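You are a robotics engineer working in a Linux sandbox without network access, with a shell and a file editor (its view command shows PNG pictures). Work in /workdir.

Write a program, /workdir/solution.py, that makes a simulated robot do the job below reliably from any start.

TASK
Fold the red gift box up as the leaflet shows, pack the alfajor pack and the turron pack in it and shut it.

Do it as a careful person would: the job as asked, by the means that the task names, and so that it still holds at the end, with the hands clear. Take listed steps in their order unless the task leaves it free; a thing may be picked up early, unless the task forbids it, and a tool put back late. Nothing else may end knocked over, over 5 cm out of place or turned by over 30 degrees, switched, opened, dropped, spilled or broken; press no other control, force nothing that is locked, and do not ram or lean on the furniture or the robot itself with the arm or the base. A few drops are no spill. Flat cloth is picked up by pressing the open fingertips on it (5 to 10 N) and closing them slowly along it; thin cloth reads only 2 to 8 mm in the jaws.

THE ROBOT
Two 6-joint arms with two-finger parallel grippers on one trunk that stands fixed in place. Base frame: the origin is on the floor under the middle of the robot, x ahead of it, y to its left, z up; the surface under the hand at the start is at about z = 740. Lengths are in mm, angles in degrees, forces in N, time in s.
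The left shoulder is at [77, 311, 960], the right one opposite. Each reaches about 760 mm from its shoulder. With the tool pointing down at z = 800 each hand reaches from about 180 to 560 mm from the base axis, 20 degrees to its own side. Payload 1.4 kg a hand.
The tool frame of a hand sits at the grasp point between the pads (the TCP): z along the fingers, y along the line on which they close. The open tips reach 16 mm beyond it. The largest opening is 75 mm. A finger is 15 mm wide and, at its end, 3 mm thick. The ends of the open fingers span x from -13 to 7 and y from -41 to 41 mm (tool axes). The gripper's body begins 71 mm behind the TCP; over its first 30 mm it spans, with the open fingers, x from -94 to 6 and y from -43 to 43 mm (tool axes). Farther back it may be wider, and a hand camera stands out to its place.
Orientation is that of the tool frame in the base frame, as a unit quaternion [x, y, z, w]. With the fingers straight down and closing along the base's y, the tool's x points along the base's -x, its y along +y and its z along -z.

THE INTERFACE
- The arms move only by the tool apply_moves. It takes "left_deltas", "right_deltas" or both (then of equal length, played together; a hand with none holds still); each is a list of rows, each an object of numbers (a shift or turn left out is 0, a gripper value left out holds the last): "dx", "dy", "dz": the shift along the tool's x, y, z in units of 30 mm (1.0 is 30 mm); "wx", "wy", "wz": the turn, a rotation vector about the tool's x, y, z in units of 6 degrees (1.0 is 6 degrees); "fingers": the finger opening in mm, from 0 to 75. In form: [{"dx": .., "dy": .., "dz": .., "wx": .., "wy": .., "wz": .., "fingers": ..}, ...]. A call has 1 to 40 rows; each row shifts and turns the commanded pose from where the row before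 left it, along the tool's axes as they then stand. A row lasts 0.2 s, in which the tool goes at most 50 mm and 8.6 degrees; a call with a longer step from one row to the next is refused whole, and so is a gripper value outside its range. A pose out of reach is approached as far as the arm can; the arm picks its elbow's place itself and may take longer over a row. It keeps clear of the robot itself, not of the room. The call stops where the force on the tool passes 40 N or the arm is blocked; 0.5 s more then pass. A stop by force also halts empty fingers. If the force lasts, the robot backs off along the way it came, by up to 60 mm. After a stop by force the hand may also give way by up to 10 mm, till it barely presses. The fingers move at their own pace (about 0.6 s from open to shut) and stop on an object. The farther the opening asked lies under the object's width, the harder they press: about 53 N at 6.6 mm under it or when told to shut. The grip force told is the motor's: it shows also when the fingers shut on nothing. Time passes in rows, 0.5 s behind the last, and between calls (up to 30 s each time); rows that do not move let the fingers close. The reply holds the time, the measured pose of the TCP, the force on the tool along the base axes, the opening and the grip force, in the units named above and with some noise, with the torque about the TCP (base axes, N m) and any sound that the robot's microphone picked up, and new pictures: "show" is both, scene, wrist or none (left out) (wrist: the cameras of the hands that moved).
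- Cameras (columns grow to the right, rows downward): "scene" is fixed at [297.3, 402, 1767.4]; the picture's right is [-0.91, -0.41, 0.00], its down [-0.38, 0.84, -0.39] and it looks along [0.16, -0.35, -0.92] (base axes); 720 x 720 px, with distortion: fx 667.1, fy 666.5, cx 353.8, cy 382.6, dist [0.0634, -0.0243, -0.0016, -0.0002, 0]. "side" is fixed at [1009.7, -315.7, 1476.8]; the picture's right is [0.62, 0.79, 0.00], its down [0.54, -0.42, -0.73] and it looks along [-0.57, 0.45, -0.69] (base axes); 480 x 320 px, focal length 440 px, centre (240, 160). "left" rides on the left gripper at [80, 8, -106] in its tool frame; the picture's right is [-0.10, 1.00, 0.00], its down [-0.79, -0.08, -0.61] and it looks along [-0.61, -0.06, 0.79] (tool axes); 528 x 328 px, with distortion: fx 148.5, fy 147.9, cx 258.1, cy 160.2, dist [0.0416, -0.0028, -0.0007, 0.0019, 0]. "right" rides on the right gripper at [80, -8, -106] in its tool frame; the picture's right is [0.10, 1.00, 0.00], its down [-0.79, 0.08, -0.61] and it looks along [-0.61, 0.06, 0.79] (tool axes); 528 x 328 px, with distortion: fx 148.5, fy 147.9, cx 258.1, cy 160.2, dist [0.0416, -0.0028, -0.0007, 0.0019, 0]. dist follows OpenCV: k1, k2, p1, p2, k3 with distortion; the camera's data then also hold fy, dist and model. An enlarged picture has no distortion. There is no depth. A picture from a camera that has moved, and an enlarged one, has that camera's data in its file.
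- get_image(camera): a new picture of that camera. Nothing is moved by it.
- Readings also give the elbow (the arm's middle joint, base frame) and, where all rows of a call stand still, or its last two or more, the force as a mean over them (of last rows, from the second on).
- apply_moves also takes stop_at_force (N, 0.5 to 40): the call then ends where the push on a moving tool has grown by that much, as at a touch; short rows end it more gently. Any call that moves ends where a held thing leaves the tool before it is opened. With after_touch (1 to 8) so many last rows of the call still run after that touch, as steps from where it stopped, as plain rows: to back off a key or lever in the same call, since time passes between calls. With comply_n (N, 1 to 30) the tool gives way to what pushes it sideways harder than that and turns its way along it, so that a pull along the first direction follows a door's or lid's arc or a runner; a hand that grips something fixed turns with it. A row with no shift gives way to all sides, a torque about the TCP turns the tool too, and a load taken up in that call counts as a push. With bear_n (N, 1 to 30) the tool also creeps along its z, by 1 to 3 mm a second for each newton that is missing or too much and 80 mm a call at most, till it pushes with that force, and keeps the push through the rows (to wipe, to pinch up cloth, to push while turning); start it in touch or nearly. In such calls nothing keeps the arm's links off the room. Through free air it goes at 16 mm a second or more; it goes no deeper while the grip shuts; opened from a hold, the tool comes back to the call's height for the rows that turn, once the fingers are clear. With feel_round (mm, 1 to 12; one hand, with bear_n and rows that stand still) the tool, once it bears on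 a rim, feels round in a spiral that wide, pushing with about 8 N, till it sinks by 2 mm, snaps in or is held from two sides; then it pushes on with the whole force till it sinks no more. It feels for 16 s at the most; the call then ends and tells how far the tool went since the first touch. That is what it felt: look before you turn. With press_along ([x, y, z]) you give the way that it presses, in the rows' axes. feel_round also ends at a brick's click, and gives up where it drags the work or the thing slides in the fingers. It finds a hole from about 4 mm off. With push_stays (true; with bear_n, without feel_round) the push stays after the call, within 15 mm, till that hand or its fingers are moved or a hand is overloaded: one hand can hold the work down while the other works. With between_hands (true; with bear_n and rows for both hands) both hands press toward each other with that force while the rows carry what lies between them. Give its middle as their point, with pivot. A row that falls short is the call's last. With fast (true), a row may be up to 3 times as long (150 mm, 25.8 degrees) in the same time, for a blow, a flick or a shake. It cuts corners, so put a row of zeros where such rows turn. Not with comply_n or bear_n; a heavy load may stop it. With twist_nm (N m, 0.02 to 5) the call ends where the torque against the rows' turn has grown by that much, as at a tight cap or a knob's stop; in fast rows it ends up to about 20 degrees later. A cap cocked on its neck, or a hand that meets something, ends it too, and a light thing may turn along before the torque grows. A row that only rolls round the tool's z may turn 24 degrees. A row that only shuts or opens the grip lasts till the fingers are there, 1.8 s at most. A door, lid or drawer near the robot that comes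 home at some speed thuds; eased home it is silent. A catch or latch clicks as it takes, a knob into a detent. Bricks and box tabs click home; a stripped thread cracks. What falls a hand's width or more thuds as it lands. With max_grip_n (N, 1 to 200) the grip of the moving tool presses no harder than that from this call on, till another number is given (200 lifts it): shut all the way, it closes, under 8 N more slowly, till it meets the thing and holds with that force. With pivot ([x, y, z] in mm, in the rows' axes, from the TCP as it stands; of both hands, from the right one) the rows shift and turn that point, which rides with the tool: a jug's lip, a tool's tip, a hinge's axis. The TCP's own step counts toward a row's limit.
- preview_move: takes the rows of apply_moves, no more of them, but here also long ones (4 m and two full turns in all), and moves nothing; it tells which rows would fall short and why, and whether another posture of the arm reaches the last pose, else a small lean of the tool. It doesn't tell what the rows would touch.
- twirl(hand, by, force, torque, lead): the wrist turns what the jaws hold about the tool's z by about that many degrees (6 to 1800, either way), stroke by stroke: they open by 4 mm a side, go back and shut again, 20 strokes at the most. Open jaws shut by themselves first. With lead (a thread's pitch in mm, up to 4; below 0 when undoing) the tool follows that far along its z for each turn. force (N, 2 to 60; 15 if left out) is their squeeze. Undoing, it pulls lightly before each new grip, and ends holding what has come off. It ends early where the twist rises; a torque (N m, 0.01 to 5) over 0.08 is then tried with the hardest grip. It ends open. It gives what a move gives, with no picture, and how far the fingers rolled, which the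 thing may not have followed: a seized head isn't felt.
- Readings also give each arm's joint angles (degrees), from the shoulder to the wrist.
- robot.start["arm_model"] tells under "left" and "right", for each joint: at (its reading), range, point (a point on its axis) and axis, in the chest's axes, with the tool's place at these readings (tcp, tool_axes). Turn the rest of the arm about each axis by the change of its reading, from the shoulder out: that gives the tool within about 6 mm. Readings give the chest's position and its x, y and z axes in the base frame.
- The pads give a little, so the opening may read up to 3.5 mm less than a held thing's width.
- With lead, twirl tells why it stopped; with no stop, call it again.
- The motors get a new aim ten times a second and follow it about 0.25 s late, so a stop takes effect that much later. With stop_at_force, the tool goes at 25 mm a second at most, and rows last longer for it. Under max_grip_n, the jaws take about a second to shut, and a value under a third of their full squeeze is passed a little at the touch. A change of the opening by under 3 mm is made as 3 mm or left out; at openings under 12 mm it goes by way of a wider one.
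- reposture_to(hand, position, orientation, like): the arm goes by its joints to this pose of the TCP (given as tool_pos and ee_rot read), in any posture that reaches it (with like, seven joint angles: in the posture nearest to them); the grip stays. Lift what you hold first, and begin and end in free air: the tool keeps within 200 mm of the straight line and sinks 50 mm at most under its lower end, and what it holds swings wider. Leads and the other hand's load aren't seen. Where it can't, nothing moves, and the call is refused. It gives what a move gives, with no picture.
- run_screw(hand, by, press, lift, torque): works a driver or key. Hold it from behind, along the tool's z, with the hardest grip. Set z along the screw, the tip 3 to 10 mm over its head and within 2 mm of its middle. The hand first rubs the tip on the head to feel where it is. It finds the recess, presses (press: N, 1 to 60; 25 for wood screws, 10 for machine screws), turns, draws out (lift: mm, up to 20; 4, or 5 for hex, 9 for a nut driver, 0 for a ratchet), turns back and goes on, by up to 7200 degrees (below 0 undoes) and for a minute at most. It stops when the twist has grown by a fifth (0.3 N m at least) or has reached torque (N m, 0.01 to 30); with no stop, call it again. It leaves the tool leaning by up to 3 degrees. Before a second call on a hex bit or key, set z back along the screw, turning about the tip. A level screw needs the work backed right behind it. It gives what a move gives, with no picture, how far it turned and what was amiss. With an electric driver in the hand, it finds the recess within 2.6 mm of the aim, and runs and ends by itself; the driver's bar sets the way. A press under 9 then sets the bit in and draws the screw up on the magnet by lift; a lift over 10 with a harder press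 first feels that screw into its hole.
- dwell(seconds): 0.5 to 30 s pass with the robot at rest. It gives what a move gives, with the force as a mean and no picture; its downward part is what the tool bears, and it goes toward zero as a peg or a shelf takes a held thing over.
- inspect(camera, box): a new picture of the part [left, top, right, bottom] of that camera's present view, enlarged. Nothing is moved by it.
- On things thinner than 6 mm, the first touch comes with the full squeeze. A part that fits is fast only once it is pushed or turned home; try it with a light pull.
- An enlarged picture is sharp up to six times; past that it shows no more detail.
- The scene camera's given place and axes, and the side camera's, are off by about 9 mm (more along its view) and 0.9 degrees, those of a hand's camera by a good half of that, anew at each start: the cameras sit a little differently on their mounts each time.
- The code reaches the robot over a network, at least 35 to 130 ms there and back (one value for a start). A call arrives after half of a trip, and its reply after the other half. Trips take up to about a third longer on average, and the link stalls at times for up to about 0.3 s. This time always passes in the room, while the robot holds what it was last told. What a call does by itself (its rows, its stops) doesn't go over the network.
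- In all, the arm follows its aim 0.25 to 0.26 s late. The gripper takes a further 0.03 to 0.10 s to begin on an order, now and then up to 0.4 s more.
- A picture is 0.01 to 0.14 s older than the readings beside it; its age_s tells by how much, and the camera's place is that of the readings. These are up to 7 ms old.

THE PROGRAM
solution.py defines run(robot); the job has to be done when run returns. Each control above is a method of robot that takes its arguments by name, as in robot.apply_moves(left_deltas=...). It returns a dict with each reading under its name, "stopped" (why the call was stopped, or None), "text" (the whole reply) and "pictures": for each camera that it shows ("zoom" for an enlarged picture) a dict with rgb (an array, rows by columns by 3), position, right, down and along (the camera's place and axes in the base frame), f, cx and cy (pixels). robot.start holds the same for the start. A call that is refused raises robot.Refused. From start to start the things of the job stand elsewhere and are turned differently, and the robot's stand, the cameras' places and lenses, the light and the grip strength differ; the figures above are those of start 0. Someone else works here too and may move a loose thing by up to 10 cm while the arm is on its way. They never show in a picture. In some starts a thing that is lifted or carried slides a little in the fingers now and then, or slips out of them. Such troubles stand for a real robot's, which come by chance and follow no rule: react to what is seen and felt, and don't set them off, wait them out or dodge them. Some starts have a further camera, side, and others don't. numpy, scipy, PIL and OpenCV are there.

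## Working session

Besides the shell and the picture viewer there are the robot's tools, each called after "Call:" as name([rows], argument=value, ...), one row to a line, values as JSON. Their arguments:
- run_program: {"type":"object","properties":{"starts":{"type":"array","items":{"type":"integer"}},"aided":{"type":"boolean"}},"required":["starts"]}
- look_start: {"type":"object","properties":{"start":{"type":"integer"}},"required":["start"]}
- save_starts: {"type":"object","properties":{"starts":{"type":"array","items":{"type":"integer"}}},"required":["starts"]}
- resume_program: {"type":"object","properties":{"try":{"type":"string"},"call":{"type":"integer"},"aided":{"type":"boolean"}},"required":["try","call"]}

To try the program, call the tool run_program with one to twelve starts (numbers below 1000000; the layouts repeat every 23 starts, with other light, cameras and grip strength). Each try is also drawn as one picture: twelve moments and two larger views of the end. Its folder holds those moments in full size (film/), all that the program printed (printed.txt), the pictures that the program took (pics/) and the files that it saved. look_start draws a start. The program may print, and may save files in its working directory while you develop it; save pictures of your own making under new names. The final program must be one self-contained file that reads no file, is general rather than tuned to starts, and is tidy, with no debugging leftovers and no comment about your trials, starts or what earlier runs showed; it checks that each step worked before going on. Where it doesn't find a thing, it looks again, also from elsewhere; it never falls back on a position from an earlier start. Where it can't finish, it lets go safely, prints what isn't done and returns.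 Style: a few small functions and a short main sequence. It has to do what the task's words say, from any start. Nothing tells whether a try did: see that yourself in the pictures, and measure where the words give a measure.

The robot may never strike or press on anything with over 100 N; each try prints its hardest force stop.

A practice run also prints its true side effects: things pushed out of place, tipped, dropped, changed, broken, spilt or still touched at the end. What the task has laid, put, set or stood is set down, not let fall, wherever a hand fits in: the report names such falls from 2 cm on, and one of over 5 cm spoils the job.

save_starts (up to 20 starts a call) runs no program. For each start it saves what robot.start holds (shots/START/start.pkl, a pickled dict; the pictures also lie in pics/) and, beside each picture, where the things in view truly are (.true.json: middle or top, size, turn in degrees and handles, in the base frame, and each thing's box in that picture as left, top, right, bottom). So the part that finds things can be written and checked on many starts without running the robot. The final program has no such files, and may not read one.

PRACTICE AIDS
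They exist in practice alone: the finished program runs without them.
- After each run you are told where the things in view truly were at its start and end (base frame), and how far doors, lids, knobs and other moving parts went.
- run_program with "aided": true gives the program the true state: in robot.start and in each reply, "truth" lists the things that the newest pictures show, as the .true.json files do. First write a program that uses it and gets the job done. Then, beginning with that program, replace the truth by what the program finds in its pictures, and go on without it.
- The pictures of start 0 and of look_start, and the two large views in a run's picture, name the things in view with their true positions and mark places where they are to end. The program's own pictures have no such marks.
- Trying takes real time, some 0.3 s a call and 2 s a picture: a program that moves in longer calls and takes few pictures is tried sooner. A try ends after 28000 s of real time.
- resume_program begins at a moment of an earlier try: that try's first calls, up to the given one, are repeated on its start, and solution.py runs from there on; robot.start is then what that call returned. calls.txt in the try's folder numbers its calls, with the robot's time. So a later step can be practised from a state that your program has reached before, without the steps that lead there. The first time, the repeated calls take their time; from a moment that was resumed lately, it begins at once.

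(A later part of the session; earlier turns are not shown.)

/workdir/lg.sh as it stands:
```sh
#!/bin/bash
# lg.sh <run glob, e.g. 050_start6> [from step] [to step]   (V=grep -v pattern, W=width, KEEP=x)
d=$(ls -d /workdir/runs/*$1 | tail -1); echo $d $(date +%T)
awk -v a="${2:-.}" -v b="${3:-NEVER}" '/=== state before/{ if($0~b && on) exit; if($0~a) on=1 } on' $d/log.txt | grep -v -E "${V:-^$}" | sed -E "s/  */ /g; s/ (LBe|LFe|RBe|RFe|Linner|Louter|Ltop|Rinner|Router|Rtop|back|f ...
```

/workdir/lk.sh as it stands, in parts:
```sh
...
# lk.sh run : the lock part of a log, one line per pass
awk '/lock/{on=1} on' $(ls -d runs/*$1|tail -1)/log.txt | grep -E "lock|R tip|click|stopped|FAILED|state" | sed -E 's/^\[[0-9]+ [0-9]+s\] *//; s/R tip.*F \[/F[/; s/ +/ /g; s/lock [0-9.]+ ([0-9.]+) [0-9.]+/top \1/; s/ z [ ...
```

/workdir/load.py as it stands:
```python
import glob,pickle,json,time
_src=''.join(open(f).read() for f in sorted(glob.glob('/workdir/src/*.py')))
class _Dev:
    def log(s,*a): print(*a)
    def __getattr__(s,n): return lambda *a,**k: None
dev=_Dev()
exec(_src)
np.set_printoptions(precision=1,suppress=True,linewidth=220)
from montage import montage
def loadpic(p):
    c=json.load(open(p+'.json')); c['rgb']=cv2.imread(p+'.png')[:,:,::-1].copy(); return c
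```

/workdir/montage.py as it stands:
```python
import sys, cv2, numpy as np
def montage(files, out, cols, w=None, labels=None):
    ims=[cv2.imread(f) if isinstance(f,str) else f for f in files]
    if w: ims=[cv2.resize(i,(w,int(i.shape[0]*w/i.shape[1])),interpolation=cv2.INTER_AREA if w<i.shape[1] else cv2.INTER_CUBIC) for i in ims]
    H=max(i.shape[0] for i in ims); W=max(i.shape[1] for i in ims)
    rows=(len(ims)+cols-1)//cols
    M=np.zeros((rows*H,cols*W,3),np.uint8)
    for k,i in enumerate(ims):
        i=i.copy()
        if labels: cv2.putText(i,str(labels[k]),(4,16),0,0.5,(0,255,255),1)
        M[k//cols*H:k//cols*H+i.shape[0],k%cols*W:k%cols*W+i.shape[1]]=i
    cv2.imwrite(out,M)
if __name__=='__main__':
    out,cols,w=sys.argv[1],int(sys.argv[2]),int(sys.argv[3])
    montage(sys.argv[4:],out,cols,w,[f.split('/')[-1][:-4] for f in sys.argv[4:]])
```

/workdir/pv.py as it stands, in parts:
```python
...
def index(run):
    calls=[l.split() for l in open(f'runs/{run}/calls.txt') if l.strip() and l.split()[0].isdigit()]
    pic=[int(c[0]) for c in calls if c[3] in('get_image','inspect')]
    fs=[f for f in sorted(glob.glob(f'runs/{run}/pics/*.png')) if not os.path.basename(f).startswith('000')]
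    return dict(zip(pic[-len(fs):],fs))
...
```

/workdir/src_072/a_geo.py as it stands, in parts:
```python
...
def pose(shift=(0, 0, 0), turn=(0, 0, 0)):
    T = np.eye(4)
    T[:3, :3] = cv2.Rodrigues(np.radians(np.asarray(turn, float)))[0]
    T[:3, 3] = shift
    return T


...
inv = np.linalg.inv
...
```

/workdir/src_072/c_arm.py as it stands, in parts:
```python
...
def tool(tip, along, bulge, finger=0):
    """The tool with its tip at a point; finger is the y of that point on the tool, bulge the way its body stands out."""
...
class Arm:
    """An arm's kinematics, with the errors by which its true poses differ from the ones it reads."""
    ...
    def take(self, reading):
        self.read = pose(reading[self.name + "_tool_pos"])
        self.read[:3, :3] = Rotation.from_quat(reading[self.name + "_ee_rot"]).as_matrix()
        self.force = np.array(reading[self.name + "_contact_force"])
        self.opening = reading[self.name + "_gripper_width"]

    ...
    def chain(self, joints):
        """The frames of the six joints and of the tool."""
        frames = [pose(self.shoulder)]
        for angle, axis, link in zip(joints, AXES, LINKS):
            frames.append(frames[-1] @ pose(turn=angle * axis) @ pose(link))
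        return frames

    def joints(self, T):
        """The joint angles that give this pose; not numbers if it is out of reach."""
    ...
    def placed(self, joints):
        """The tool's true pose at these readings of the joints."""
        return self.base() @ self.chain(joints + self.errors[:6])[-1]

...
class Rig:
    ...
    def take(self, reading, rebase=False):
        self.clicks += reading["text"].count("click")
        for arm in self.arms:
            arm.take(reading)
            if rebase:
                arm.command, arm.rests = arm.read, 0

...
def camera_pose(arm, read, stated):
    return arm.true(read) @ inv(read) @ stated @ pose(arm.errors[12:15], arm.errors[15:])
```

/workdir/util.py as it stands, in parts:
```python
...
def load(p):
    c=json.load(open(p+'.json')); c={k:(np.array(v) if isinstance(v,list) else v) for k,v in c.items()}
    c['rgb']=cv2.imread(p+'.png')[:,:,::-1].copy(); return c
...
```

```bash
cd /workdir && V="hand fit|truth \(" ./lg.sh 073_start184 pack_turron | cut -c1-150 | grep -E "label" | head -12; ls runs/073_start184/pics | sed -n '/^24[0-9]/p' | tr '\n' ' '; echo; V="hand fit|scene fit|truth \(" ./lg.sh 073_start187 pack_alfajor pack_turron | cut -c1-150 | grep -v -E "[LR] tip.* g 0$"
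```

```text
[221 421s] scene label turron 0.82 [383.5 -196. 768. ] 90
[223 426s] close label turron 0.79 [385. -190. 768.] 90 [0. 0.]
[244 454s] scene label turron 0.51 [558.4 -470.5 768. ] -127
[246 460s] hand label turron 0.5 [365.3 -4.5 763. ] -83 [0. 0.]
[248 464s] hand label turron 0.58 [445.9 42.6 763. ] 8 [0. 8.]
[250 467s] hand label turron 0.48 [455.4 72.3 763. ] -171 [0. 0.]
[252 470s] hand label turron 0.48 [568.8 -299.2 787. ] -19 [0. 0.]
[254 472s] hand label turron 0.49 [207. -252.7 775. ] 111 [0. 0.]
[256 475s] hand label turron 0.48 [383. -273.5 775. ] 1 [0. 0.]
[258 478s] hand label turron 0.48 [353. -267.5 763. ] 180 [0. 8.]
[266 485s] scene label turron 0.51 [558.4 -470.5 768. ] -127
[268 491s] hand label turron 0.49 [364.5 -6.6 763. ] -82 [0. 0.]
241_scene.json 241_scene.png 243_scene.json 243_scene.png 244_right.json 244_right.png 249_scene.json 249_scene.png 
/workdir/runs/073_start187 07:18:16
[253 474s] === state before pack_alfajor call 253
[255 474s] truth alfajor pack [366.0, -137.0, 758.0] -51.0 0
[255 474s] truth turron pack [436.0, -81.0, 758.0] -51.0 0
[255 474s] scene label alfajor 0.83 [322.4 -139.6 768. ] -54
[257 478s] close label alfajor 0.77 [327.2 -138.5 768. ] -54 [0. 0.]
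[257 478s] room 29.7 0 [0. 0.]
[259 483s] R tip [325.4 -137. 752.5] off [-0.6 -0.1 -1. ] F [-1.1 -0.7 -0.2] w 47.8 g 17
[260 484s] R tip [325.5 -137. 791.8] off [-0.5 -0.1 -1.7] F [1.3 -0.1 -0.9] w 47.8 g 16
[262 487s] !! stopped in row 6 (right hand): the held thing left the tool; the commanded pose is now the measured one
[262 487s] FAILED pack_alfajor a move was cut short: stopped in row 6 (right hand): the held thing left the tool; the commanded pose is now the measur
[270 494s] truth alfajor pack [387.0, -107.0, 768.0] -42.0 27
[270 494s] truth turron pack [436.0, -81.0, 758.0] -51.0 0
[270 494s] scene label alfajor 0.57 [339.8 -115.7 768. ] -44
[270 494s] stretched right [44.3 65.7 30. 62. -17.1 -52.2] [0.1 0.1 0. 8.7 -6.2 -1.5]
[271 501s] R tip [429.5 116.3 850.8] off [-1.2 1.6 3.5] F [-2.6 -1.8 -0.3] w 0.0 g 42
[272 501s] hand label alfajor 0.48 [251.9 110.2 787. ] 88 [0. 0.]
[274 504s] hand label alfajor 0.72 [344.8 -107.4 771. ] -42 [-8. 0.3]
[276 508s] close label alfajor 0.45 [267.8 -62.6 783.2] 54 [1.1 7.9]
[278 510s] truth alfajor pack [387.0, -107.0, 768.0] -42.0 27
[278 510s] truth turron pack [436.0, -81.0, 758.0] -51.0 0
[278 510s] scene label alfajor 0.57 [339.8 -115.7 768. ] -44
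[278 510s] stretched right [44.3 65.7 30. 62. -17.1 -52.2] [0.1 0.1 0. 8.7 -6.2 -1.5]
[279 516s] R tip [431.6 114.9 847.8] off [0.9 0.3 0.6] F [2.4 1.9 -0.2] w 0.0 g 43
[280 516s] hand label alfajor 0.47 [252.1 108.1 787. ] 88 [0. 0.]
[282 519s] hand label alfajor 0.8 [345.2 -108.6 770.9] -42 [-8. 30.3]
[284 523s] close label alfajor 0.49 [337.8 -119.5 762.2] 139 [7.4 -30.4]
[286 526s] truth alfajor pack [387.0, -107.0, 768.0] -42.0 27
[286 526s] truth turron pack [436.0, -81.0, 758.0] -51.0 0
[286 526s] scene label alfajor 0.57 [339.8 -115.7 768. ] -44
[286 526s] stretched right [44.3 65.7 30. 62. -17.1 -52.2] [0.1 0.1 0. 8.7 -6.2 -1.5]
[287 531s] R tip [430.2 113.4 847.1] off [-0.4 -1.2 -0.2] F [-2. -2.9 -1.3] w 0.0 g 41
[288 531s] hand label alfajor 0.48 [253.1 108.1 787. ] 88 [0. 0.]
[290 534s] hand label alfajor 0.73 [344.8 -107.4 771. ] -42 [-8. 0.3]
[292 538s] close label alfajor 0.58 [348.9 -113.2 770.3] -45 [-0. 0.1]
[294 541s] truth alfajor pack [387.0, -107.0, 768.0] -42.0 27
[294 541s] truth turron pack [436.0, -81.0, 758.0] -51.0 0
[294 541s] scene label alfajor 0.57 [339.8 -115.7 768. ] -44
[294 541s] stretched right [44.3 65.7 30. 62. -17.1 -52.2] [0.1 0.1 0. 8.7 -6.2 -1.5]
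[295 546s] R tip [430.1 114.7 849.6] off [-0.5 0.1 2.3] F [-0.2 -0.6 -0.4] w 0.0 g 42
[296 546s] hand label alfajor 0.48 [252. 108.1 787. ] 88 [0. 0.]
[298 550s] hand label alfajor 0.82 [344.2 -108. 770.6] -45 [-0.2 30.3]
[300 555s] close label alfajor 0.71 [350.7 -112.8 771.5] -46 [-0.4 23.3]
[300 555s] room 39.4 0 [0. 0.]
[302 563s] R tip [356.9 -107.5 766.5] off [4.6 0.8 4.5] F [-0.6 -0.3 1. ] w 0.0 g 34
[305 566s] close label alfajor 0.46 [326.3 -199.7 736.4] 126 [4.1 -22.9]
[307 569s] truth alfajor pack [414.0, -91.0, 758.0] -49.0 0
[307 569s] truth turron pack [459.0, -67.0, 758.0] -50.0 0
[307 569s] scene label alfajor 0.77 [373.1 -95.4 768. ] -51
[309 572s] close label alfajor 0.75 [381.4 -99.3 764. ] -52 [0. 0.]
[309 572s] room -0.0 1 [19.7 15.4]
[310 578s] R tip [401. -83.6 808.4] off [1.1 -1.3 -1.1] F [-0.7 0.6 0. ] w 0.0 g 42
[312 579s] close label alfajor 0.73 [400.5 -85.6 764. ] -52 [0. 0.]
[312 579s] room -0.1 1 [-19.7 -15.4]
[313 584s] R tip [380.4 -101. 808.8] off [0.9 -1.6 -0.7] F [-0.6 -0.9 -0.7] w 0.0 g 38
[313 584s] FAILED pack_alfajor the alfajor cannot be gripped
[321 591s] truth alfajor pack [425.0, -92.0, 758.0] -49.0 0
[321 591s] truth turron pack [470.0, -67.0, 758.0] -50.0 0
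[321 591s] scene label alfajor 0.76 [383.7 -96.3 768. ] -52
[323 596s] close label alfajor 0.73 [392.4 -100.9 764. ] -52 [0. 0.]
[323 596s] room -0.1 1 [-19.7 -15.4]
[324 601s] R tip [372.2 -115.7 808.8] off [0.8 -1.1 -0.7] F [0. 0.3 -0.1] w 0.0 g 43
[326 602s] close label alfajor 0.71 [375.3 -115.5 764. ] -52 [0. 0.]
[326 602s] room 0.3 1 [0. 0.]
[330 607s] close label alfajor 0.69 [391.1 -117.1 764. ] -52 [0. 0.]
[330 607s] room -0.0 1 [-19.7 -15.4]
[331 612s] R tip [371.9 -131.8 808. ] off [1.8 -0.9 -1.5] F [1.2 -0.2 0.4] w 0.0 g 42
[333 614s] close label alfajor 0.7 [375.2 -133.3 764. ] -53 [0. 0.]
[333 614s] room 0.3 1 [0. 0.]
[337 619s] close label alfajor 0.68 [393.6 -137. 764. ] -53 [0. 0.]
[337 619s] room -0.0 1 [-20. -15.]
[338 624s] R tip [373. -151.7 808.8] off [0.6 -1.3 -0.7] F [-0.7 0.1 -1.1] w 0.0 g 38
[340 626s] close label alfajor 0.78 [377.9 -150.1 764. ] -53 [0. 0.]
[340 626s] room 11.7 1 [0. 0.]
[342 631s] R tip [376.7 -147.7 749.6] off [0. 0.8 -0.2] F [1. -0.1 0.7] w 47.8 g 16
[343 632s] R tip [375.4 -148.8 787. ] off [-1.3 -0.3 -2.5] F [-0.4 0.4 -1. ] w 47.8 g 17
[345 637s] R tip [427.1 146.5 830.8] off [-2.9 -1.6 -2.7] F [-1.1 -1.4 -1.8] w 47.8 g 16
[347 637s] stretched right [52.3 70.9 30. 50.1 24.3 37.3] [0. -0. -0. -0.1 -0.1 0. ]
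[347 637s] stretched right [52.3 70.9 30. 50.1 24.3 37.3] [0. -0. -0. -0.1 -0.1 0. ]
[348 639s] R tip [443.1 148.1 819.6] off [-1.9 -1.7 -1.9] F [-1. -2.9 -0.1] w 47.8 g 17
[349 641s] R tip [448.9 150.7 748.5] off [-1.1 0.2 1. ] F [0.3 1. 1.5] w 47.8 g 16
[353 648s] packed 162 [16.8 20.2 24.4]
```

```bash
cd /workdir && cat > t75.py <<'E'
exec(open('load.py').read())
import re
for d in sorted(glob.glob('runs/07[23]*')):
    L=open(d+'/log.txt').read()
    m=re.search(r'truth \(\[([\d.]+), ([-\d.]+).*?\], ([-\d.]+).*\n.*scene fit \[ *([\d.]+) +([-\d.]+) *\] ([-\d.]+)',L[L.index('before raise_back'):])
    tx,ty,ta,x,y,a=map(float,m.groups())
    st=pickle.load(open(d+'/state_loosen_front.pkl','rb'))
    out=[]
    for s,nm,sd in zip(st['arms'],('left','right'),(1,-1)):
        arm=Arm(nm,sd); arm.errors=s['errors']
        q=arm.joints(tool((430,80,790),-Z,X))
        out.append((arm.errors[6:8],(arm.placed(q)-arm.chain(q)[-1])[:2,3]))
    print(d[5:],'offset',np.array([x-tx,y-ty,a-ta]),'base',out[0][0],out[1][0],'tool',out[0][1],out[1][1])
E
python3 t75.py
```

```text
072_start121 offset [  1.1 -13.7   2.1] base [ -9.3 -26. ] [ 12.8 -29.7] tool [  3.2 -15.2] [nan nan]
072_start122 offset [ 6.4  1.1 -1.2] base [-2.   8.5] [3.  7.9] tool [ 4.6 -2. ] [nan nan]
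072_start123 offset [-6.8 16.1  0.1] base [-25.6  13.4] [-0.5 11.2] tool [-8.2  7.7] [nan nan]
072_start124 offset [ 9.8  4.6 -0.3] base [22.9  2.2] [5.4 6. ] tool [ 9.7 11.4] [nan nan]
072_start125 offset [-15.7  -1.1   1.1] base [-18.5  -8.2] [-11.6  -0.1] tool [-14.   -2.9] [nan nan]
072_start126 offset [-15.1  -4.8  -0.6] base [-24.4  -3.2] [-27.8  -5.9] tool [-15.8 -11.3] [nan nan]
072_start134 offset [  9.7 -15.    1.8] base [  1.3 -24.5] [ 19.1 -22.4] tool [  9.8 -13.4] [nan nan]
072_start140 offset [33.5  1.2 -2.2] base [23.  15.2] [15.6 10.7] tool [29.1 -6.5] [nan nan]
072_start141 offset [12.6 10.4  1.2] base [27.8 -0.1] [22.   3.1] tool [16.  23.2] [nan nan]
072_start142 offset [16.2  0.6  0.2] base [ 8.7 -4.7] [11.8  0.4] tool [15.3 -2.6] [nan nan]
072_start143 offset [5.5 1.1 1.7] base [ 8.1 -7.3] [25.3 -5.9] tool [6.5 6.1] [nan nan]
072_start158 offset [11.6 -6.7  0.1] base [19.1 -9.6] [ 21.  -12.1] tool [13.5 -1.9] [nan nan]
073_start184 offset [-15.4  -0.9   0. ] base [-13.1  -3.3] [-13.1  -0.1] tool [-13.5   1.1] [nan nan]
073_start185 offset [-4.8 26.5 -0.5] base [17.1 31.6] [-17.6  30.6] tool [-2.7 36. ] [nan nan]
073_start186 offset [-18.5   5.6  -1.4] base [-27.7  20.6] [-36.7  11.8] tool [-23.   -3.2] [nan nan]
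073_start187 offset [-29.7  -3.8  -2.7] base [-2.4  6.3] [-47.2  12.1] tool [-29.2   6.5] [nan nan]
073_start188 offset [ -3.8 -10.7   0.7] base [-11.2 -18.8] [ -9.1 -11.7] tool [ -3.4 -15.2] [nan nan]
073_start189 offset [14.1  1.9  1.5] base [18.2 -6.3] [37.7 -4.3] tool [15.4  6.6] [nan nan]
073_start190 offset [10.5  6.3  2.1] base [-1.  -2.6] [18.6 -6.1] tool [10.2  4.7] [nan nan]
073_start191 offset [-11.   13.3  -1.3] base [-17.9  17.5] [-11.7  18.4] tool [-11.1   9.5] [nan nan]
073_start192 offset [40.4 25.2  0.9] base [19.1 18.4] [43.3 19.9] tool [40.6 13.9] [nan nan]
073_start193 offset [ 5.4  4.9 -0.3] base [20.4  0.1] [0.2 4.6] tool [ 6.2 10. ] [nan nan]
073_start194 offset [ 7.6 14.5  1. ] base [3.4 8.6] [11.8 15.8] tool [ 8.1 13.1] [nan nan]
073_start195 offset [12.5  3.8 -0.3] base [4.4 4.2] [0.9 3.5] tool [13.7 -2.7] [nan nan]
```

```bash
cd /workdir && for r in 053_start17 056_start2 056_start13 058_start101 072_start126 073_start187; do echo "== $r"; awk '/state before pack_alfajor/{on=1} on' runs/$r/log.txt | grep -B3 -A14 -m1 "held thing left" | grep -E "R tip.*w 4[67]|held thing left the tool;|truth (alf|tur)" | grep -v FAILED | cut -c1-120; done; python3 - <<'E'
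import glob
print(len([d for d in glob.glob('/workdir/runs/0[57]*') if 'state_pack_turron.pkl' in __import__('os').listdir(d)]))
E
```

```text
== 053_start17
[256 443s] !! stopped in row 1 (right hand): the held thing left the tool; the commanded pose is now the measured one
== 056_start2
[253 432s] !! stopped in row 1 (right hand): the held thing left the tool; the commanded pose is now the measured one
== 056_start13
[325 540s]     R tip [ 366.4 -338.3  790.5] off [-3.3  1.4 -3. ] F [-0.3 -0.2 -1.8] w 47.8
[327 544s] !! stopped in row 13 (right hand): the held thing left the tool; the commanded pose is now the measured one
== 058_start101
[283 477s]     R tip [ 506.3 -142.4  789.3] off [-2.6 -0.2 -4.2] F [ 0.2  0.6 -1.4] w 47.8
[285 479s] !! stopped in row 7 (right hand): the held thing left the tool; the commanded pose is now the measured one
== 072_start126
[338 543s]     R tip [ 325.  -214.5  752.6] off [ 0.9  0.2 -0.9] F [ 0.6 -0.8  1.3] w 47.9 g 19
[339 545s] !! stopped in row 2 (right hand): the held thing left the tool; the commanded pose is now the measured one
== 073_start187
[260 484s]     R tip [ 325.5 -137.   791.8] off [-0.5 -0.1 -1.7] F [ 1.3 -0.1 -0.9] w 47.8 g 16
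[262 487s] !! stopped in row 6 (right hand): the held thing left the tool; the commanded pose is now the measured one
[270 494s]     truth alfajor pack [387.0, -107.0, 768.0] -42.0 27
51
```

```bash
cd /workdir && ls runs/073_start187/pics | tr '\n' ' ' | cut -c1-1500; echo; sed -n '1,5p;255,275p' runs/073_start187/calls.txt | cut -c1-140
```

```text
000_left.json 000_left.png 000_right.json 000_right.png 000_scene.json 000_scene.png 000_side.json 000_side.png 001_scene.json 001_scene.png 003_scene.json 003_scene.png 006_left.json 006_left.png 008_left.json 008_left.png 010_left.json 010_left.png 012_left.json 012_left.png 015_left.json 015_left.png 017_left.json 017_left.png 019_left.json 019_left.png 022_scene.json 022_scene.png 025_right.json 025_right.png 027_right.json 027_right.png 029_right.json 029_right.png 031_right.json 031_right.png 034_right.json 034_right.png 036_right.json 036_right.png 038_right.json 038_right.png 041_scene.json 041_scene.png 042_scene.json 042_scene.png 044_scene.json 044_scene.png 052_scene.json 052_scene.png 054_scene.json 054_scene.png 062_scene.json 062_scene.png 064_scene.json 064_scene.png 072_scene.json 072_scene.png 074_scene.json 074_scene.png 082_scene.json 082_scene.png 086_scene.json 086_scene.png 087_left.json 087_left.png 098_scene.json 098_scene.png 099_left.json 099_left.png 110_scene.json 110_scene.png 128_scene.json 128_scene.png 131_scene.json 131_scene.png 140_scene.json 140_scene.png 143_scene.json 143_scene.png 146_scene.json 146_scene.png 147_left.json 147_left.png 155_scene.json 155_scene.png 156_left.json 156_left.png 171_scene.json 171_scene.png 172_left.json 172_left.png 174_scene.json 174_scene.png 176_scene.json 176_scene.png 177_right.json 177_right.png 192_scene.json 192_scene.png 193_right.json 193_right.png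 196_scene.json 196_scene.png 202_scene.json 202_s

1 0.1 s get_image
2 2.2 s apply_moves
3 2.2 s get_image
4 7.7 s apply_moves
5 7.8 s get_image
255 475.0 s get_image
256 478.3 s apply_moves
257 478.4 s get_image
258 480.6 s apply_moves
259 483.2 s apply_moves
260 484.2 s apply_moves
261 484.2 s get_image
262 487.2 s apply_moves
263 488.2 s apply_moves
264 489.4 s apply_moves
265 490.6 s apply_moves
266 491.8 s apply_moves
267 494.0 s apply_moves
268 494.1 s get_image
269 494.8 s get_image
270 495.7 s get_image
271 500.9 s apply_moves
272 500.9 s get_image
273 504.1 s apply_moves
274 504.1 s get_image
275 507.9 s apply_moves
```

```bash
cd /workdir && ./lg.sh 073_start191 loosen_front loosen_flap | cut -c1-150 | sed -n '/^\[4[5-9] /,/^\[6[0-9] /p'; python3 - <<'E'
import glob,re
for d in sorted(glob.glob('/workdir/runs/073*')):
    L=open(d+'/log.txt').read(); out=[]
    for st,nx in(('fold_flap','fold_wings'),('fold_wings','lead_wings_in'),('lead_wings_in','shut_lid')):
        m=re.search(f'before {st}(.*?)=== state before {nx}',L,re.S)
        if not m: continue
        ls=m[1].split('\n')
        f=lambda k:re.sub(r"['{}:]|left |right ",'',re.search(r'\[?\d+\]? \{.*',[l for l in ls if k in l][-1])[0])
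        t=[l for l in ls if 'truth' in l][-1]
        out.append(' '.join(re.findall(r'(?:wing|flap|lid)=\d+',t))[:0]+f"S {f('scene fit')} H {f('hand fit')}")
    print(d[-3:],' | '.join(out))
E
```

```text
[45 60s] scene fit [440.7 90. ] 5.9 [229, 229, 229] {}
[46 63s] R tip [232.8 -486.4 962.5] off [2.3 -3.6 2.5] F [0.2 -1.7 0.6] w 0.0 g 34
[47 65s] L tip [428.1 -7.6 772.1] off [2.3 1.7 -1. ] F [-1.3 1.4 0.7] w 75.0 g 0
[48 65s] scene fit [440.8 90. ] 5.9 [223, 223, 223] {}
[49 65s] hand fit [443. 87.8] 6.2 118 {}
[50 68s] L tip [429.8 -13. 745.3] off [1.2 -1.5 2.1] F [-0.6 -1. 4.5] w 75.0 g 0
[51 68s] L tip [430.3 -13.6 746.7] off [1.7 -2.1 3.5] F [0.8 0.7 15.3] w 75.0 g 0
[52 69s] L tip [429.7 -13.4 743.3] off [1.1 -1.9 0.1] F [0.6 2.9 21.8] w 75.0 g 0
[53 70s] L tip [429.3 -13.3 742.9] off [0.7 -1.8 -0.3] F [-0.3 2.6 25.5] w 75.0 g 0
[53 70s] drop [3.5] [True, True, True]
[54 71s] !! stopped in row 4 (left hand): the force on the tool passed its limit at 40 N (the readings are from after the stop); the commanded pose is
[54 71s] L tip [430.2 -9.5 742.6] off [2.3 -4.6 -4.9] F [1.1 -2. 6. ] w 67.2 g 0
[54 71s] pinch 1 False
[55 73s] L tip [429. -9.6 806.8] off [-1.2 -0.1 -5.8] F [1.7 -2.5 0.4] w 75.0 g 0
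[56 75s] L tip [428.1 -7.9 768.5] off [-0.4 3.6 -5.2] F [-2.3 2.3 0. ] w 75.0 g 0
[57 75s] scene fit [440.8 90.6] 5.9 [222, 222, 223] {}
[58 75s] hand fit [439.7 89.1] 6.1 88 {}
[59 77s] L tip [424.6 -11. 746.1] off [-0.5 -0.8 2.4] F [1.1 0.1 0.3] w 75.0 g 0
[60 78s] L tip [423.9 -12.6 743.5] off [-1.2 -2.4 -0.2] F [2.4 -1.2 8.8] w 75.0 g 0
184 
185 S 233] flap 88, lid 3 H 129 flap 65, lid 4 | S 169] wing 67, lid 4, wing 60 H 84 wing 57, lid 3, wing 56 | S 181] wing 85, wing 87 H 176 wing 83, wing 81
186 S 209] flap 70, lid 2 H 168 flap 66, lid 2 | S 136] wing 68, lid 4, wing 63 H 70 wing 57, lid 1, wing 58 | S 91] wing 87, wing 72 H 114 wing 69, wing 79
187 S 182] flap 65, lid 2 H 144 flap 66, lid 3 | S 143] wing 81, lid 36, wing 78 H 78 wing 67, lid 2, wing 55 | S 131] wing 80, wing 88 H 158 wing 86, wing 78
188 S 180] flap 52, lid 4 H 115 flap 65, lid 4 | S 123] wing 61, lid 4, wing 60 H 65 wing 53, lid 2, wing 57 | S 90] wing 61, wing 88 H 117 wing 67, wing 72
189 S 270] flap 13, lid 1 H 119 flap 64, lid 4 | S 214] wing 83, lid 2, wing 64 H 152 wing 58, lid 2, wing 56 | S 181] wing 87, wing 79 H 144 wing 73, wing 72
190 S 230] flap 59, lid 4 H 142 flap 66, lid 3 | S 160] wing 74, lid 5, wing 62 H 71 wing 61, lid 4, wing 57 | S 112] wing 87, wing 78 H 165 wing 69, wing 74
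191 S 228] flap 72, lid 1 H 137 flap 67, lid 2 | S 140] wing 60, lid 5, wing 68 H 113 wing 61, lid 2, wing 56 | S 237] wing 82, wing 87 H 153 wing 80, wing 79
192 S 164] flap 71, lid 4 H 151 flap 67, lid 2 | S 138] wing 61, lid 2, wing 61 H 96 wing 55, lid 4, wing 57 | S 168] wing 87, wing 87 H 156 wing 71, wing 90
193 S 222] flap 67, lid 3 H 138 flap 66, lid 3 | S 174] wing 59, lid 4, wing 57 H 112 wing 57, lid 0, wing 64 | S 140] wing 87, wing 72 H 149 wing 76, wing 71
194 S 213] flap 77, lid 2 H 135 flap 67, lid 3 | S 177] wing 55, lid 3, wing 64 H 87 wing 54, lid 4, wing 56 | S 190] wing 87, wing 78 H 156 wing 78, wing 75
195 S 175] flap 73, lid 2 H 134 flap 67, lid 3 | S 145] wing 60, lid 3, wing 60 H 124 wing 64, lid 2, wing 56 | S 123] wing 76, wing 87 H 108 wing 69, wing 72
```

```bash
cd /workdir && python3 - <<'E'
import glob,re,numpy as np
n=0
for d in sorted(glob.glob('runs/05*')+glob.glob('runs/07*')):
    try: L=open(d+'/log.txt').read().split('\n')
    except: continue
    if not any('before survey' in l for l in L): continue
    n+=1
    last=None; touched=False; st=''; P={}
    for l in L:
        m=re.search(r'state before (\S+)',l)
        if m: st=m[1]
        m=re.search(r'(?:scene fit|\] box) \[ *([-\d.]+) +([-\d.]+) *\] ([-\d.]+)',l)
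        if m:
            p=np.array([float(x) for x in m.groups()])
            if last is not None and not touched and np.linalg.norm((p-last)[:2])>18: print(d[5:],st,l[:12],last,p)
            last=p; touched=False
        if re.search(r'w [12]\.\d|drop \[',l): touched=True
        m=re.search(r'truth (\w+) pack \[([\d.]+), ([-\d.]+)',l)
        if m and m[1]=='turron':
            p=np.array([float(m[2]),float(m[3])])
            if 'p' in P and 3<np.linalg.norm(p-P['p']) and not P.get('f'): print(d[5:],st,'turron',P['p'],p)
            P['p']=p
        if 'FAILED' in l: P['f']=1
print(n)
E
```

```text
050_start0 lay_out [42 57s]   s [504.1  80.    8. ] [416.4  88.4   8.3]
050_start0 close_right_side [211 347s]   [448.1 115.5 -84.9] [443.  246.7 -89.3]
050_start15 lay_out [42 60s]   s [420.  200.1 -56. ] [395.9 167.9  -1.9]
050_start15 lay_out [49 68s]   s [396.  167.9  -1.9] [400.  146.1   6.5]
050_start15 loosen_front [67 91s]   s [399.8 146.4   6.5] [396.9 168.9   6.1]
050_start3 lay_out [42 63s]   s [475.9 176.1 -32. ] [402.  155.5   4.4]
050_start6 lay_out [42 59s]   s [ 436.1   96.  -124. ] [358.4 133.6 -75.4]
050_start6 lay_out [49 70s]   s [358.3 133.  -75.3] [393.5 109.   -9.9]
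050_start7 lay_out [42 59s]   s [520.   91.9  -4. ] [488.2  96.2   6.5]
050_start7 close_right_side [211 348s]   [440.2 125.7 -84.9] [432.1 226.8 -87.9]
050_start7 close_right_side [281 457s]   [434.  226.4 -88.5] [434.9 325.8 -92.6]
051_start3 lay_out [42 56s]   s [475.9 176.1 -32. ] [397.9 156.3   3.1]
051_start6 lay_out [42 54s]   s [ 436.1   96.  -124. ] [356.5 136.9 -73.9]
051_start6 lay_out [49 64s]   s [356.5 136.4 -73.8] [394.2 109.5  -9.6]
052_start0 loosen_front [44 53s]   s [504.1  80.    8. ] [419.7  88.6   8.8]
052_start0 fold_left_ears [96 152s]    [418.1  82.3   9.8] [377.7 -23.5  -5.4]
052_start0 fold_left_ears [99 153s]    [377.7 -23.5  -5.4] [ 340.6 -101.3    8.2]
052_start0 fold_left_ears [106 161s]   [ 340.6 -101.3    8.2] [364.7 -71.5   7.1]
052_start0 fold_left_ears [115 172s]   [364.7 -71.3   7. ] [327.3 -79.8  34.5]
052_start13 loosen_front [48 60s]   s [375.9  44.  -48. ] [388.6  87.3   1.8]
052_start13 fold_left_ears [108 165s]   [393.3  94.6   7.4] [353.6   8.3   2.3]
052_start13 fold_left_ears [111 167s]   [353.6   8.3   2.3] [ 313.2 -155.5   17.1]
052_start15 loosen_front [44 57s]   s [420.  200.1 -56. ] [448.8 230.7 -21.2]
052_start15 loosen_front [53 68s]   s [448.7 230.6 -21.2] [402.5 210.4   5.5]
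052_start15 fold_left_ears [115 181s]   [400.4 217.3   6.2] [388.3 188.4   3.5]
052_start15 fold_left_ears [121 184s]   [391.2 179.   -0.5] [557.2 160.   -4.5]
052_start15 fold_left_ears [128 191s]   [557.2 160.   -4.5] [384.3 167.9  -3.1]
052_start15 fold_left_ears [132 196s]   [384.2 167.8  -3.1] [354.9 104.5  -1.5]
052_start15 fold_left_ears [135 197s]   [354.9 104.5  -1.5] [349.7  65.5  -2.4]
052_start15 fold_left_ears [145 206s]   [352.   53.4  -4.6] [376.1  85.3  13.5]
052_start15 fold_left_ears [149 211s]   [375.9  85.9  13.4] [392.7  78.2   8.9]
052_start17 loosen_front [44 55s]   s [344. 120. -20.] [382.7  91.3   3.4]
052_start17 fold_left_ears [105 167s]   [389.7  95.    8.1] [299.7 454.9  56.2]
052_start17 fold_left_ears [112 175s]   [299.7 454.9  56.2] [313.7 313.9   8.6]
052_start17 fold_left_ears [116 179s]   [313.8 313.9   8.7] [357.5 114.9  -2.8]
052_start22 loosen_front [44 55s]   s [375.9 108.  -52. ] [350.4  89.4  -0.5]
052_start22 loosen_front [51 62s]   s [350.4  89.4  -0.5] [369.7  89.    7.3]
052_start22 fold_left_ears [288 362s]   [363.8  72.1  -0.8] [298.3  69.   -6.9]
052_start22 fold_left_ears [302 376s]   [297.1  62.4 -14.8] [266.5  32.2 -34.1]
052_start22 fold_left_ears [305 378s]   [266.5  32.2 -34.1] [246.4  10.1 -35.8]
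052_start22 fold_left_ears [316 388s]   [248.7  13.2 -40.8] [277.    6.6 -40.4]
052_start22 fold_left_ears [320 393s]   [283.9  14.4 -43.2] [235.2  10.  -37.8]
052_start3 loosen_front [44 58s]   s [475.8 176.1 -32. ] [404.6 157.4   6.1]
052_start3 fold_left_ears [118 181s]   [394.4 165.4   6.6] [386.2  35.4   5.9]
052_start3 fold_left_ears [122 186s]   [386.3  35.6   5.9] [323.9 -11.1  14.7]
052_start3 fold_left_ears [133 198s]   [323.  -12.5  12.7] [389.8  80.4  40.6]
052_start3 fold_left_ears [160 251s]   [432.4 234.6 -77.9] [455.1 232.5 -83.8]
052_start7 loosen_front [44 54s]   s [520.   91.9  -4. ] [485.4  92.9   5.2]
052_start7 fold_left_ears [96 152s]    [484.4  99.4   4.5] [456.5  46.2   5.1]
052_start7 fold_left_ears [99 153s]    [456.5  46.2   5.1] [428.4   2.4   2.3]
052_start7 fold_left_ears [102 155s]   [428.4   2.4   2.3] [348.9 -38.7  -9.5]
052_start7 fold_left_ears [124 179s]   [344.2 -37.9 -19. ] [453.8 -52.  143. ]
052_start7 fold_left_ears [125 179s]   [453.8 -52.  143. ] [425.8 -30.7 143.3]
053_start1 loosen_front [61 89s]   s [388.3  82.5  24.4] [377.9  67.5  22.3]
053_start11 pack_alfajor [310 521s]   [440.7 120.3 -86.7] [410.5 -81.8 -65.9]
053_start17 shut_lid [350 616s]   [442.7 121.9 -88.5] [472.6 123.1 -86.9]
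053_start17 shut_lid [378 651s]   [470.6 122.7 -86.6] [508.7 124.7 -86.4]
053_start21 shut_lid [333 579s]   [430.7 120.9 -89.2] [478.5 122.5 -91.5]
053_start21 shut_lid [361 613s]   [478.6 125.  -91.5] [516.4 123.7 -90. ]
053_start21 shut_lid [381 644s]   [514.1 123.1 -90.8] [569.2 122.1 -91.2]
056_start11 shut_lid [341 602s]   [443.5  68.4 -89.4] [425.6  66.5 -88.2]
059_start112 close_right_side [285 462s]   [438.1 129.7 -85.1] [ 332.1 -559.4  -66.6]
059_start112 close_right_side [293 472s]   [ 335.1 -546.7  -65.9] [ 359.5 -543.6  -59.8]
073_start192 lead_wings_in [292 574s]   [451.7  76.6 -81.2] [433.8  71.7 -81. ]
073_start192 shut_lid [311 610s]   [443.5  74.8 -79.9] [421.4  69.9 -78.8]
81
```

```bash
cd /workdir && python3 - <<'E'
import glob,re,numpy as np
n=0
for d in sorted(glob.glob('runs/05[689]*')+glob.glob('runs/07*')):
    try: L=open(d+'/log.txt').read()
    except: continue
    for k in('alfajor','turron'):
        a=re.search(f'scene label {k} (\\S+) \\[ *([-\\d.]+) +([-\\d.]+)',L); b=re.search(f'close label {k} (\\S+) \\[ *([-\\d.]+) +([-\\d.]+)',L)
        if a and b:
            n+=1; dd=np.hypot(float(a[2])-float(b[2]),float(a[3])-float(b[3]))
            if dd>14 or float(a[1])<0.68 or float(b[1])<0.7: print(d[5:],k,a[1],b[1],round(dd))
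print(n)
E
```

```text
056_start2 turron 0.82 0.68 17
056_start4 alfajor 0.81 0.78 16
058_start102 alfajor 0.8 0.63 5
072_start125 alfajor 0.8 0.62 12
072_start125 turron 0.84 0.68 3
072_start140 alfajor 0.79 0.64 11
072_start140 turron 0.8 0.59 16
072_start141 alfajor 0.66 0.75 4
073_start193 turron 0.82 0.69 6
073_start194 alfajor 0.79 0.62 9
94
```

```bash
cd /workdir && export OMP_NUM_THREADS=1 && grep -h "close label" runs/072_start140/log.txt runs/072_start125/log.txt runs/073_start194/log.txt; ls runs/073_start184/pics | tail -24 | tr '\n' ' '; ls runs/072_start140/pics | grep right.png | tail -12 | tr '\n' ' '; ls runs/073_start194/pics | grep right.png | tail -12 | tr '\n' ' '; cat montage.py
```

```text
[314 488s]   close label alfajor 0.64 [ 488.2 -122.1  768. ] 159 [0. 0.]
[331 511s]   close label turron 0.59 [ 459.8 -209.2  768. ] 160 [0. 0.]
[335 517s]   close label turron 0.72 [ 454.4 -207.7  772. ] 159 [0. 0.]
[253 427s]   close label alfajor 0.62 [ 406.4 -119.9  760. ] -152 [0. 0.]
[270 452s]   close label turron 0.68 [ 442.4 -202.7  768. ] -152 [0. 0.]
[275 458s]   close label turron 0.78 [ 442.1 -202.2  768. ] -152 [0. 0.]
[280 464s]   close label turron 0.69 [ 442.4 -202.7  768. ] -151 [0. 0.]
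[239 452s]   close label alfajor 0.62 [ 426.4 -104.2  764. ] -153 [0. 0.]
[256 478s]   close label turron 0.76 [ 465.6 -186.9  768. ] -151 [0. 0.]
310_right.json 310_right.png 312_right.json 312_right.png 319_scene.json 319_scene.png 320_scene.json 320_scene.png 321_scene.json 321_scene.png 323_right.json 323_right.png 325_right.json 325_right.png 327_right.json 327_right.png 329_right.json 329_right.png 331_right.json 331_right.png 333_right.json 333_right.png 335_right.json 335_right.png 358_right.png 362_right.png 369_right.png 379_right.png 390_right.png 404_right.png 414_right.png 420_right.png 422_right.png 424_right.png 426_right.png 434_right.png 277_right.png 287_right.png 294_right.png 304_right.png 311_right.png 316_right.png 327_right.png 331_right.png 338_right.png 341_right.png 347_right.png 357_right.png import sys, cv2, numpy as np
def montage(files, out, cols, w=None, labels=None):
    ims=[cv2.imread(f) if isinstance(f,str) else f for f in files]
    if w: ims=[cv2.resize(i,(w,int(i.shape[0]*w/i.shape[1])),interpolation=cv2.INTER_AREA if w<i.shape[1] else cv2.INTER_CUBIC) for i in ims]
    H=max(i.shape[0] for i in ims); W=max(i.shape[1] for i in ims)
    rows=(len(ims)+cols-1)//cols
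    M=np.zeros((rows*H,cols*W,3),np.uint8)
    for k,i in enumerate(ims):
        i=i.copy()
        if labels: cv2.putText(i,str(labels[k]),(4,16),0,0.5,(0,255,255),1)
        M[k//cols*H:k//cols*H+i.shape[0],k%cols*W:k%cols*W+i.shape[1]]=i
    cv2.imwrite(out,M)
if __name__=='__main__':
    out,cols,w=sys.argv[1],int(sys.argv[2]),int(sys.argv[3])
    montage(sys.argv[4:],out,cols,w,[f.split('/')[-1][:-4] for f in sys.argv[4:]])
```

```bash
cd /workdir && python3 montage.py /tmp/m.png 3 528 runs/073_start184/pics/323_right.png runs/073_start184/pics/325_right.png runs/073_start194/pics/277_right.png runs/073_start194/pics/294_right.png runs/072_start140/pics/358_right.png runs/072_start140/pics/379_right.png; cat runs/073_start184/pics/323_right.json | tr -d ' \n' | cut -c1-500
```

```text
{"position":[455.2,-48.8,945.5],"right":[-0.9914,-0.1307,-0.0148],"down":[-0.0812,0.5195,0.8507],"along":[-0.1035,0.8445,-0.5256],"f":148.5,"cx":258.1,"cy":160.2,"fy":147.9,"dist":[0.0416,-0.0028,-0.0007,0.0019,0],"model":"radial","age_s":0.033}
```

View /tmp/m.png

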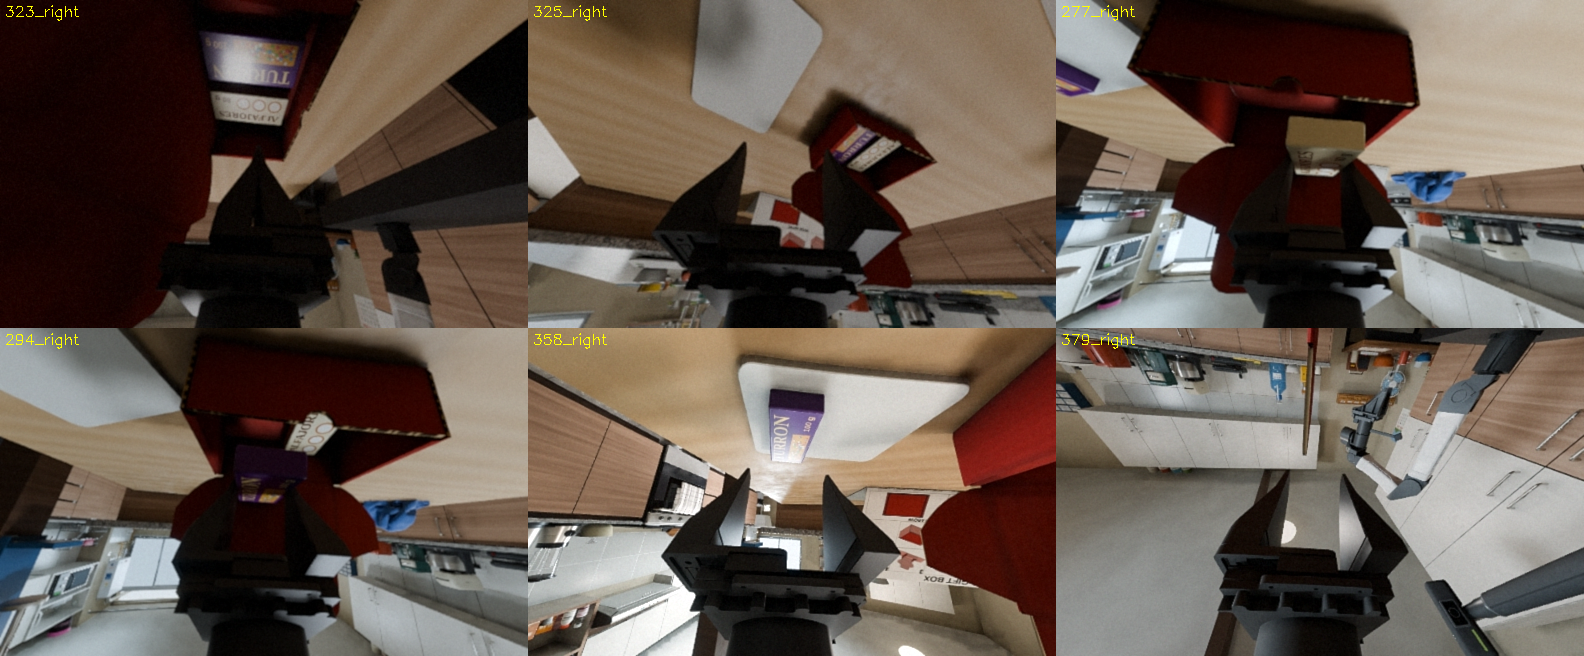

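```bash
cd /workdir && export OMP_NUM_THREADS=1 && cat lab.py | head -40; ls -la labelcases.pkl labelref.pkl; grep -l labelcases t*.py; cat $(grep -l labelcases t*.py | tail -1) | head -50
```

```text
def draw_label(ground, ink, name, cuts, foot, bars=(), rings=()):
    """A pack's top, a pixel to the millimetre: its name (letters between the cuts along x, from foot up to y = 19), bars and rings."""
    def pixel(x, y):
        return int(4 * x + 210), int(4 * y + 96)

    label = np.full((192, 420, 3), ground, np.float32)
    for letter, begin, end in zip(name, cuts, cuts[1:]):
        glyph = cv2.putText(np.zeros((90, 90), np.uint8), letter, (6, 78), cv2.FONT_HERSHEY_TRIPLEX, 3, 1, 5)
        x, y, width, height = cv2.boundingRect(glyph)
        (left, low), (right, high) = pixel(begin + 0.3, foot), pixel(end - 0.3, 19)
        label[low:high, left:right][cv2.resize(glyph[y + height:y:-1, x:x + width], (right - left, high - low)) > 0] = ink
    for a, b, colour in bars:
        cv2.rectangle(label, pixel(*a), pixel(*b), colour, -1)
    for ring in rings:
        cv2.circle(label, pixel(*ring), 37, (205, 198, 197), -1)
        cv2.circle(label, pixel(*ring), 37, (165, 110, 60), 7)
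    return cv2.resize(label, (105, 48), interpolation=cv2.INTER_AREA)

LABELS = {
    "alfajor": draw_label((200, 187, 165), (105, 70, 40), "ALFAJORES", (-46, -34, -24, -15, -4.5, 3, 15, 27.5, 37.5, 46), 7.5,
                          [((27, -16), (38, -9), (160, 138, 115)), ((42, -18), (47, -11), (160, 138, 115))], [(x, -9.5) for x in (-36.3, -14, 8.5)]),
    "turron": draw_label((85, 35, 105), (205, 180, 165), "TURRON", np.linspace(-47.5, 46.5, 7), 5,
                         [((26, -17.4), (47.5, -11.4), (140, 105, 135)), ((-47, -19.9), (19.7, -0.4), (195, 155, 105))]),
}
-rw-r--r-- 1 agent agent 121250695 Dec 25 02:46 labelcases.pkl
-rw-r--r-- 1 agent agent      7326 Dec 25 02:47 labelref.pkl
t39.py
t40.py
t41.py
exec(open('load.py').read())
def mk(d): v=View.__new__(View); vars(v).update(d); return v
C=pickle.load(open('labelcases.pkl','rb'))
out=[]
for name,ids in (('alfajor',(3,7,11,17-1)),('turron',(4,15,17))):
    ims=[]
    for i in ids:
        f,d,nm,prev,s,p=C[i]; assert nm==name,(i,nm)
        k=8; g=np.stack(np.meshgrid(np.arange(-60,60,1/k),np.arange(-30,30,1/k),[0]),-1)[:,:,0]
        raw=cv2.imread(f[:-5]+'.png')
        ims.append(cv2.remap(raw,np.float32(mk(d).project(place(p,g))),None,cv2.INTER_CUBIC)[::-1].copy())
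    for im in ims[:2]:
        for x in range(-50,51,10): cv2.line(im,((x+60)*8,0),((x+60)*8,20),(0,255,0)); cv2.putText(im,str(x),((x+60)*8,32),0,0.5,(0,255,0))
        for y in range(-20,21,10): cv2.line(im,(0,(30-y)*8),(20,(30-y)*8),(0,255,0)); cv2.putText(im,str(y),(22,(30-y)*8),0,0.5,(0,255,0))
    out.append(np.hstack(ims[:2]))
cv2.imwrite('v/a.png',np.vstack(out))
```

```bash
cd /workdir && export OMP_NUM_THREADS=1 && cat > t76.py <<'E'
exec(open('load.py').read())
import re,os
def stated(c):
    T=pose(c['position']); T[:3,:3]=Rotation.from_matrix(np.c_[c['right'],c['down'],c['along']]).as_matrix(); return T
st0=pickle.load(open('shots/0/start.pkl','rb')); a=Arm('right',-1); a.take(st0); MOUNT=inv(a.read)@stated(st0['pictures']['right'])
C=[]
for d in sorted(glob.glob('runs/059*')+glob.glob('runs/07[23]*')):
    if not os.path.exists(d+'/state_pack_alfajor.pkl'): continue
    st=pickle.load(open(d+'/state_pack_alfajor.pkl','rb')); arm=Arm('right',-1); arm.errors=st['arms'][1]['errors']; arm.drop=st['arms'][1]['drop']
    L=open(d+'/log.txt').read()
    calls=[l.split() for l in open(d+'/calls.txt')]
    gi=[int(c[0]) for c in calls if c[-1] in('get_image','inspect')]
    pics=sorted(p for p in glob.glob(d+'/pics/*.json') if not p.split('/')[-1].startswith('000') and 'true' not in p)
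    if len(gi)!=len(pics): print(d,len(gi),len(pics)); continue
    pic=dict(zip(gi,pics)); T={}
    off=None
    for l in L.split('\n'):
        m=re.search(r'truth (\w+) pack \[([\d.]+), ([-\d.]+), ([\d.]+)\] (\S+) (\S+)',l)
        if m: T[m[1]]=np.array([float(x) for x in m.groups()[1:]])
        m=re.match(r'\[(\d+) .*(close|hand|scene) label (\w+) (\S+) \[ *([-\d.]+) +([-\d.]+)',l)
        if not m or m[3] not in T: continue
        if off is None: off=np.array([float(m[5]),float(m[6])])-T[m[3]][:2]
        p=pic[int(m[1])]; c=loadpic(p[:-5]); S=stated(c)
        P=st['scene'] if m[2]=='scene' else camera_pose(arm,S@inv(MOUNT),S)
        C.append(dict(pic=p[:-5],kind=m[2],name=m[3],old=float(m[4]),pose=P,truth={k:np.r_[t[:2]+off,t[2:]] for k,t in T.items()},at=np.array([float(m[5]),float(m[6])])))
pickle.dump(C,open('labelcases2.pkl','wb')); print(len(C),{k:sum(c['kind']==k for c in C) for k in('scene','close','hand')})
E
python3 t76.py
```

```text
240 {'scene': 90, 'close': 121, 'hand': 29}
```

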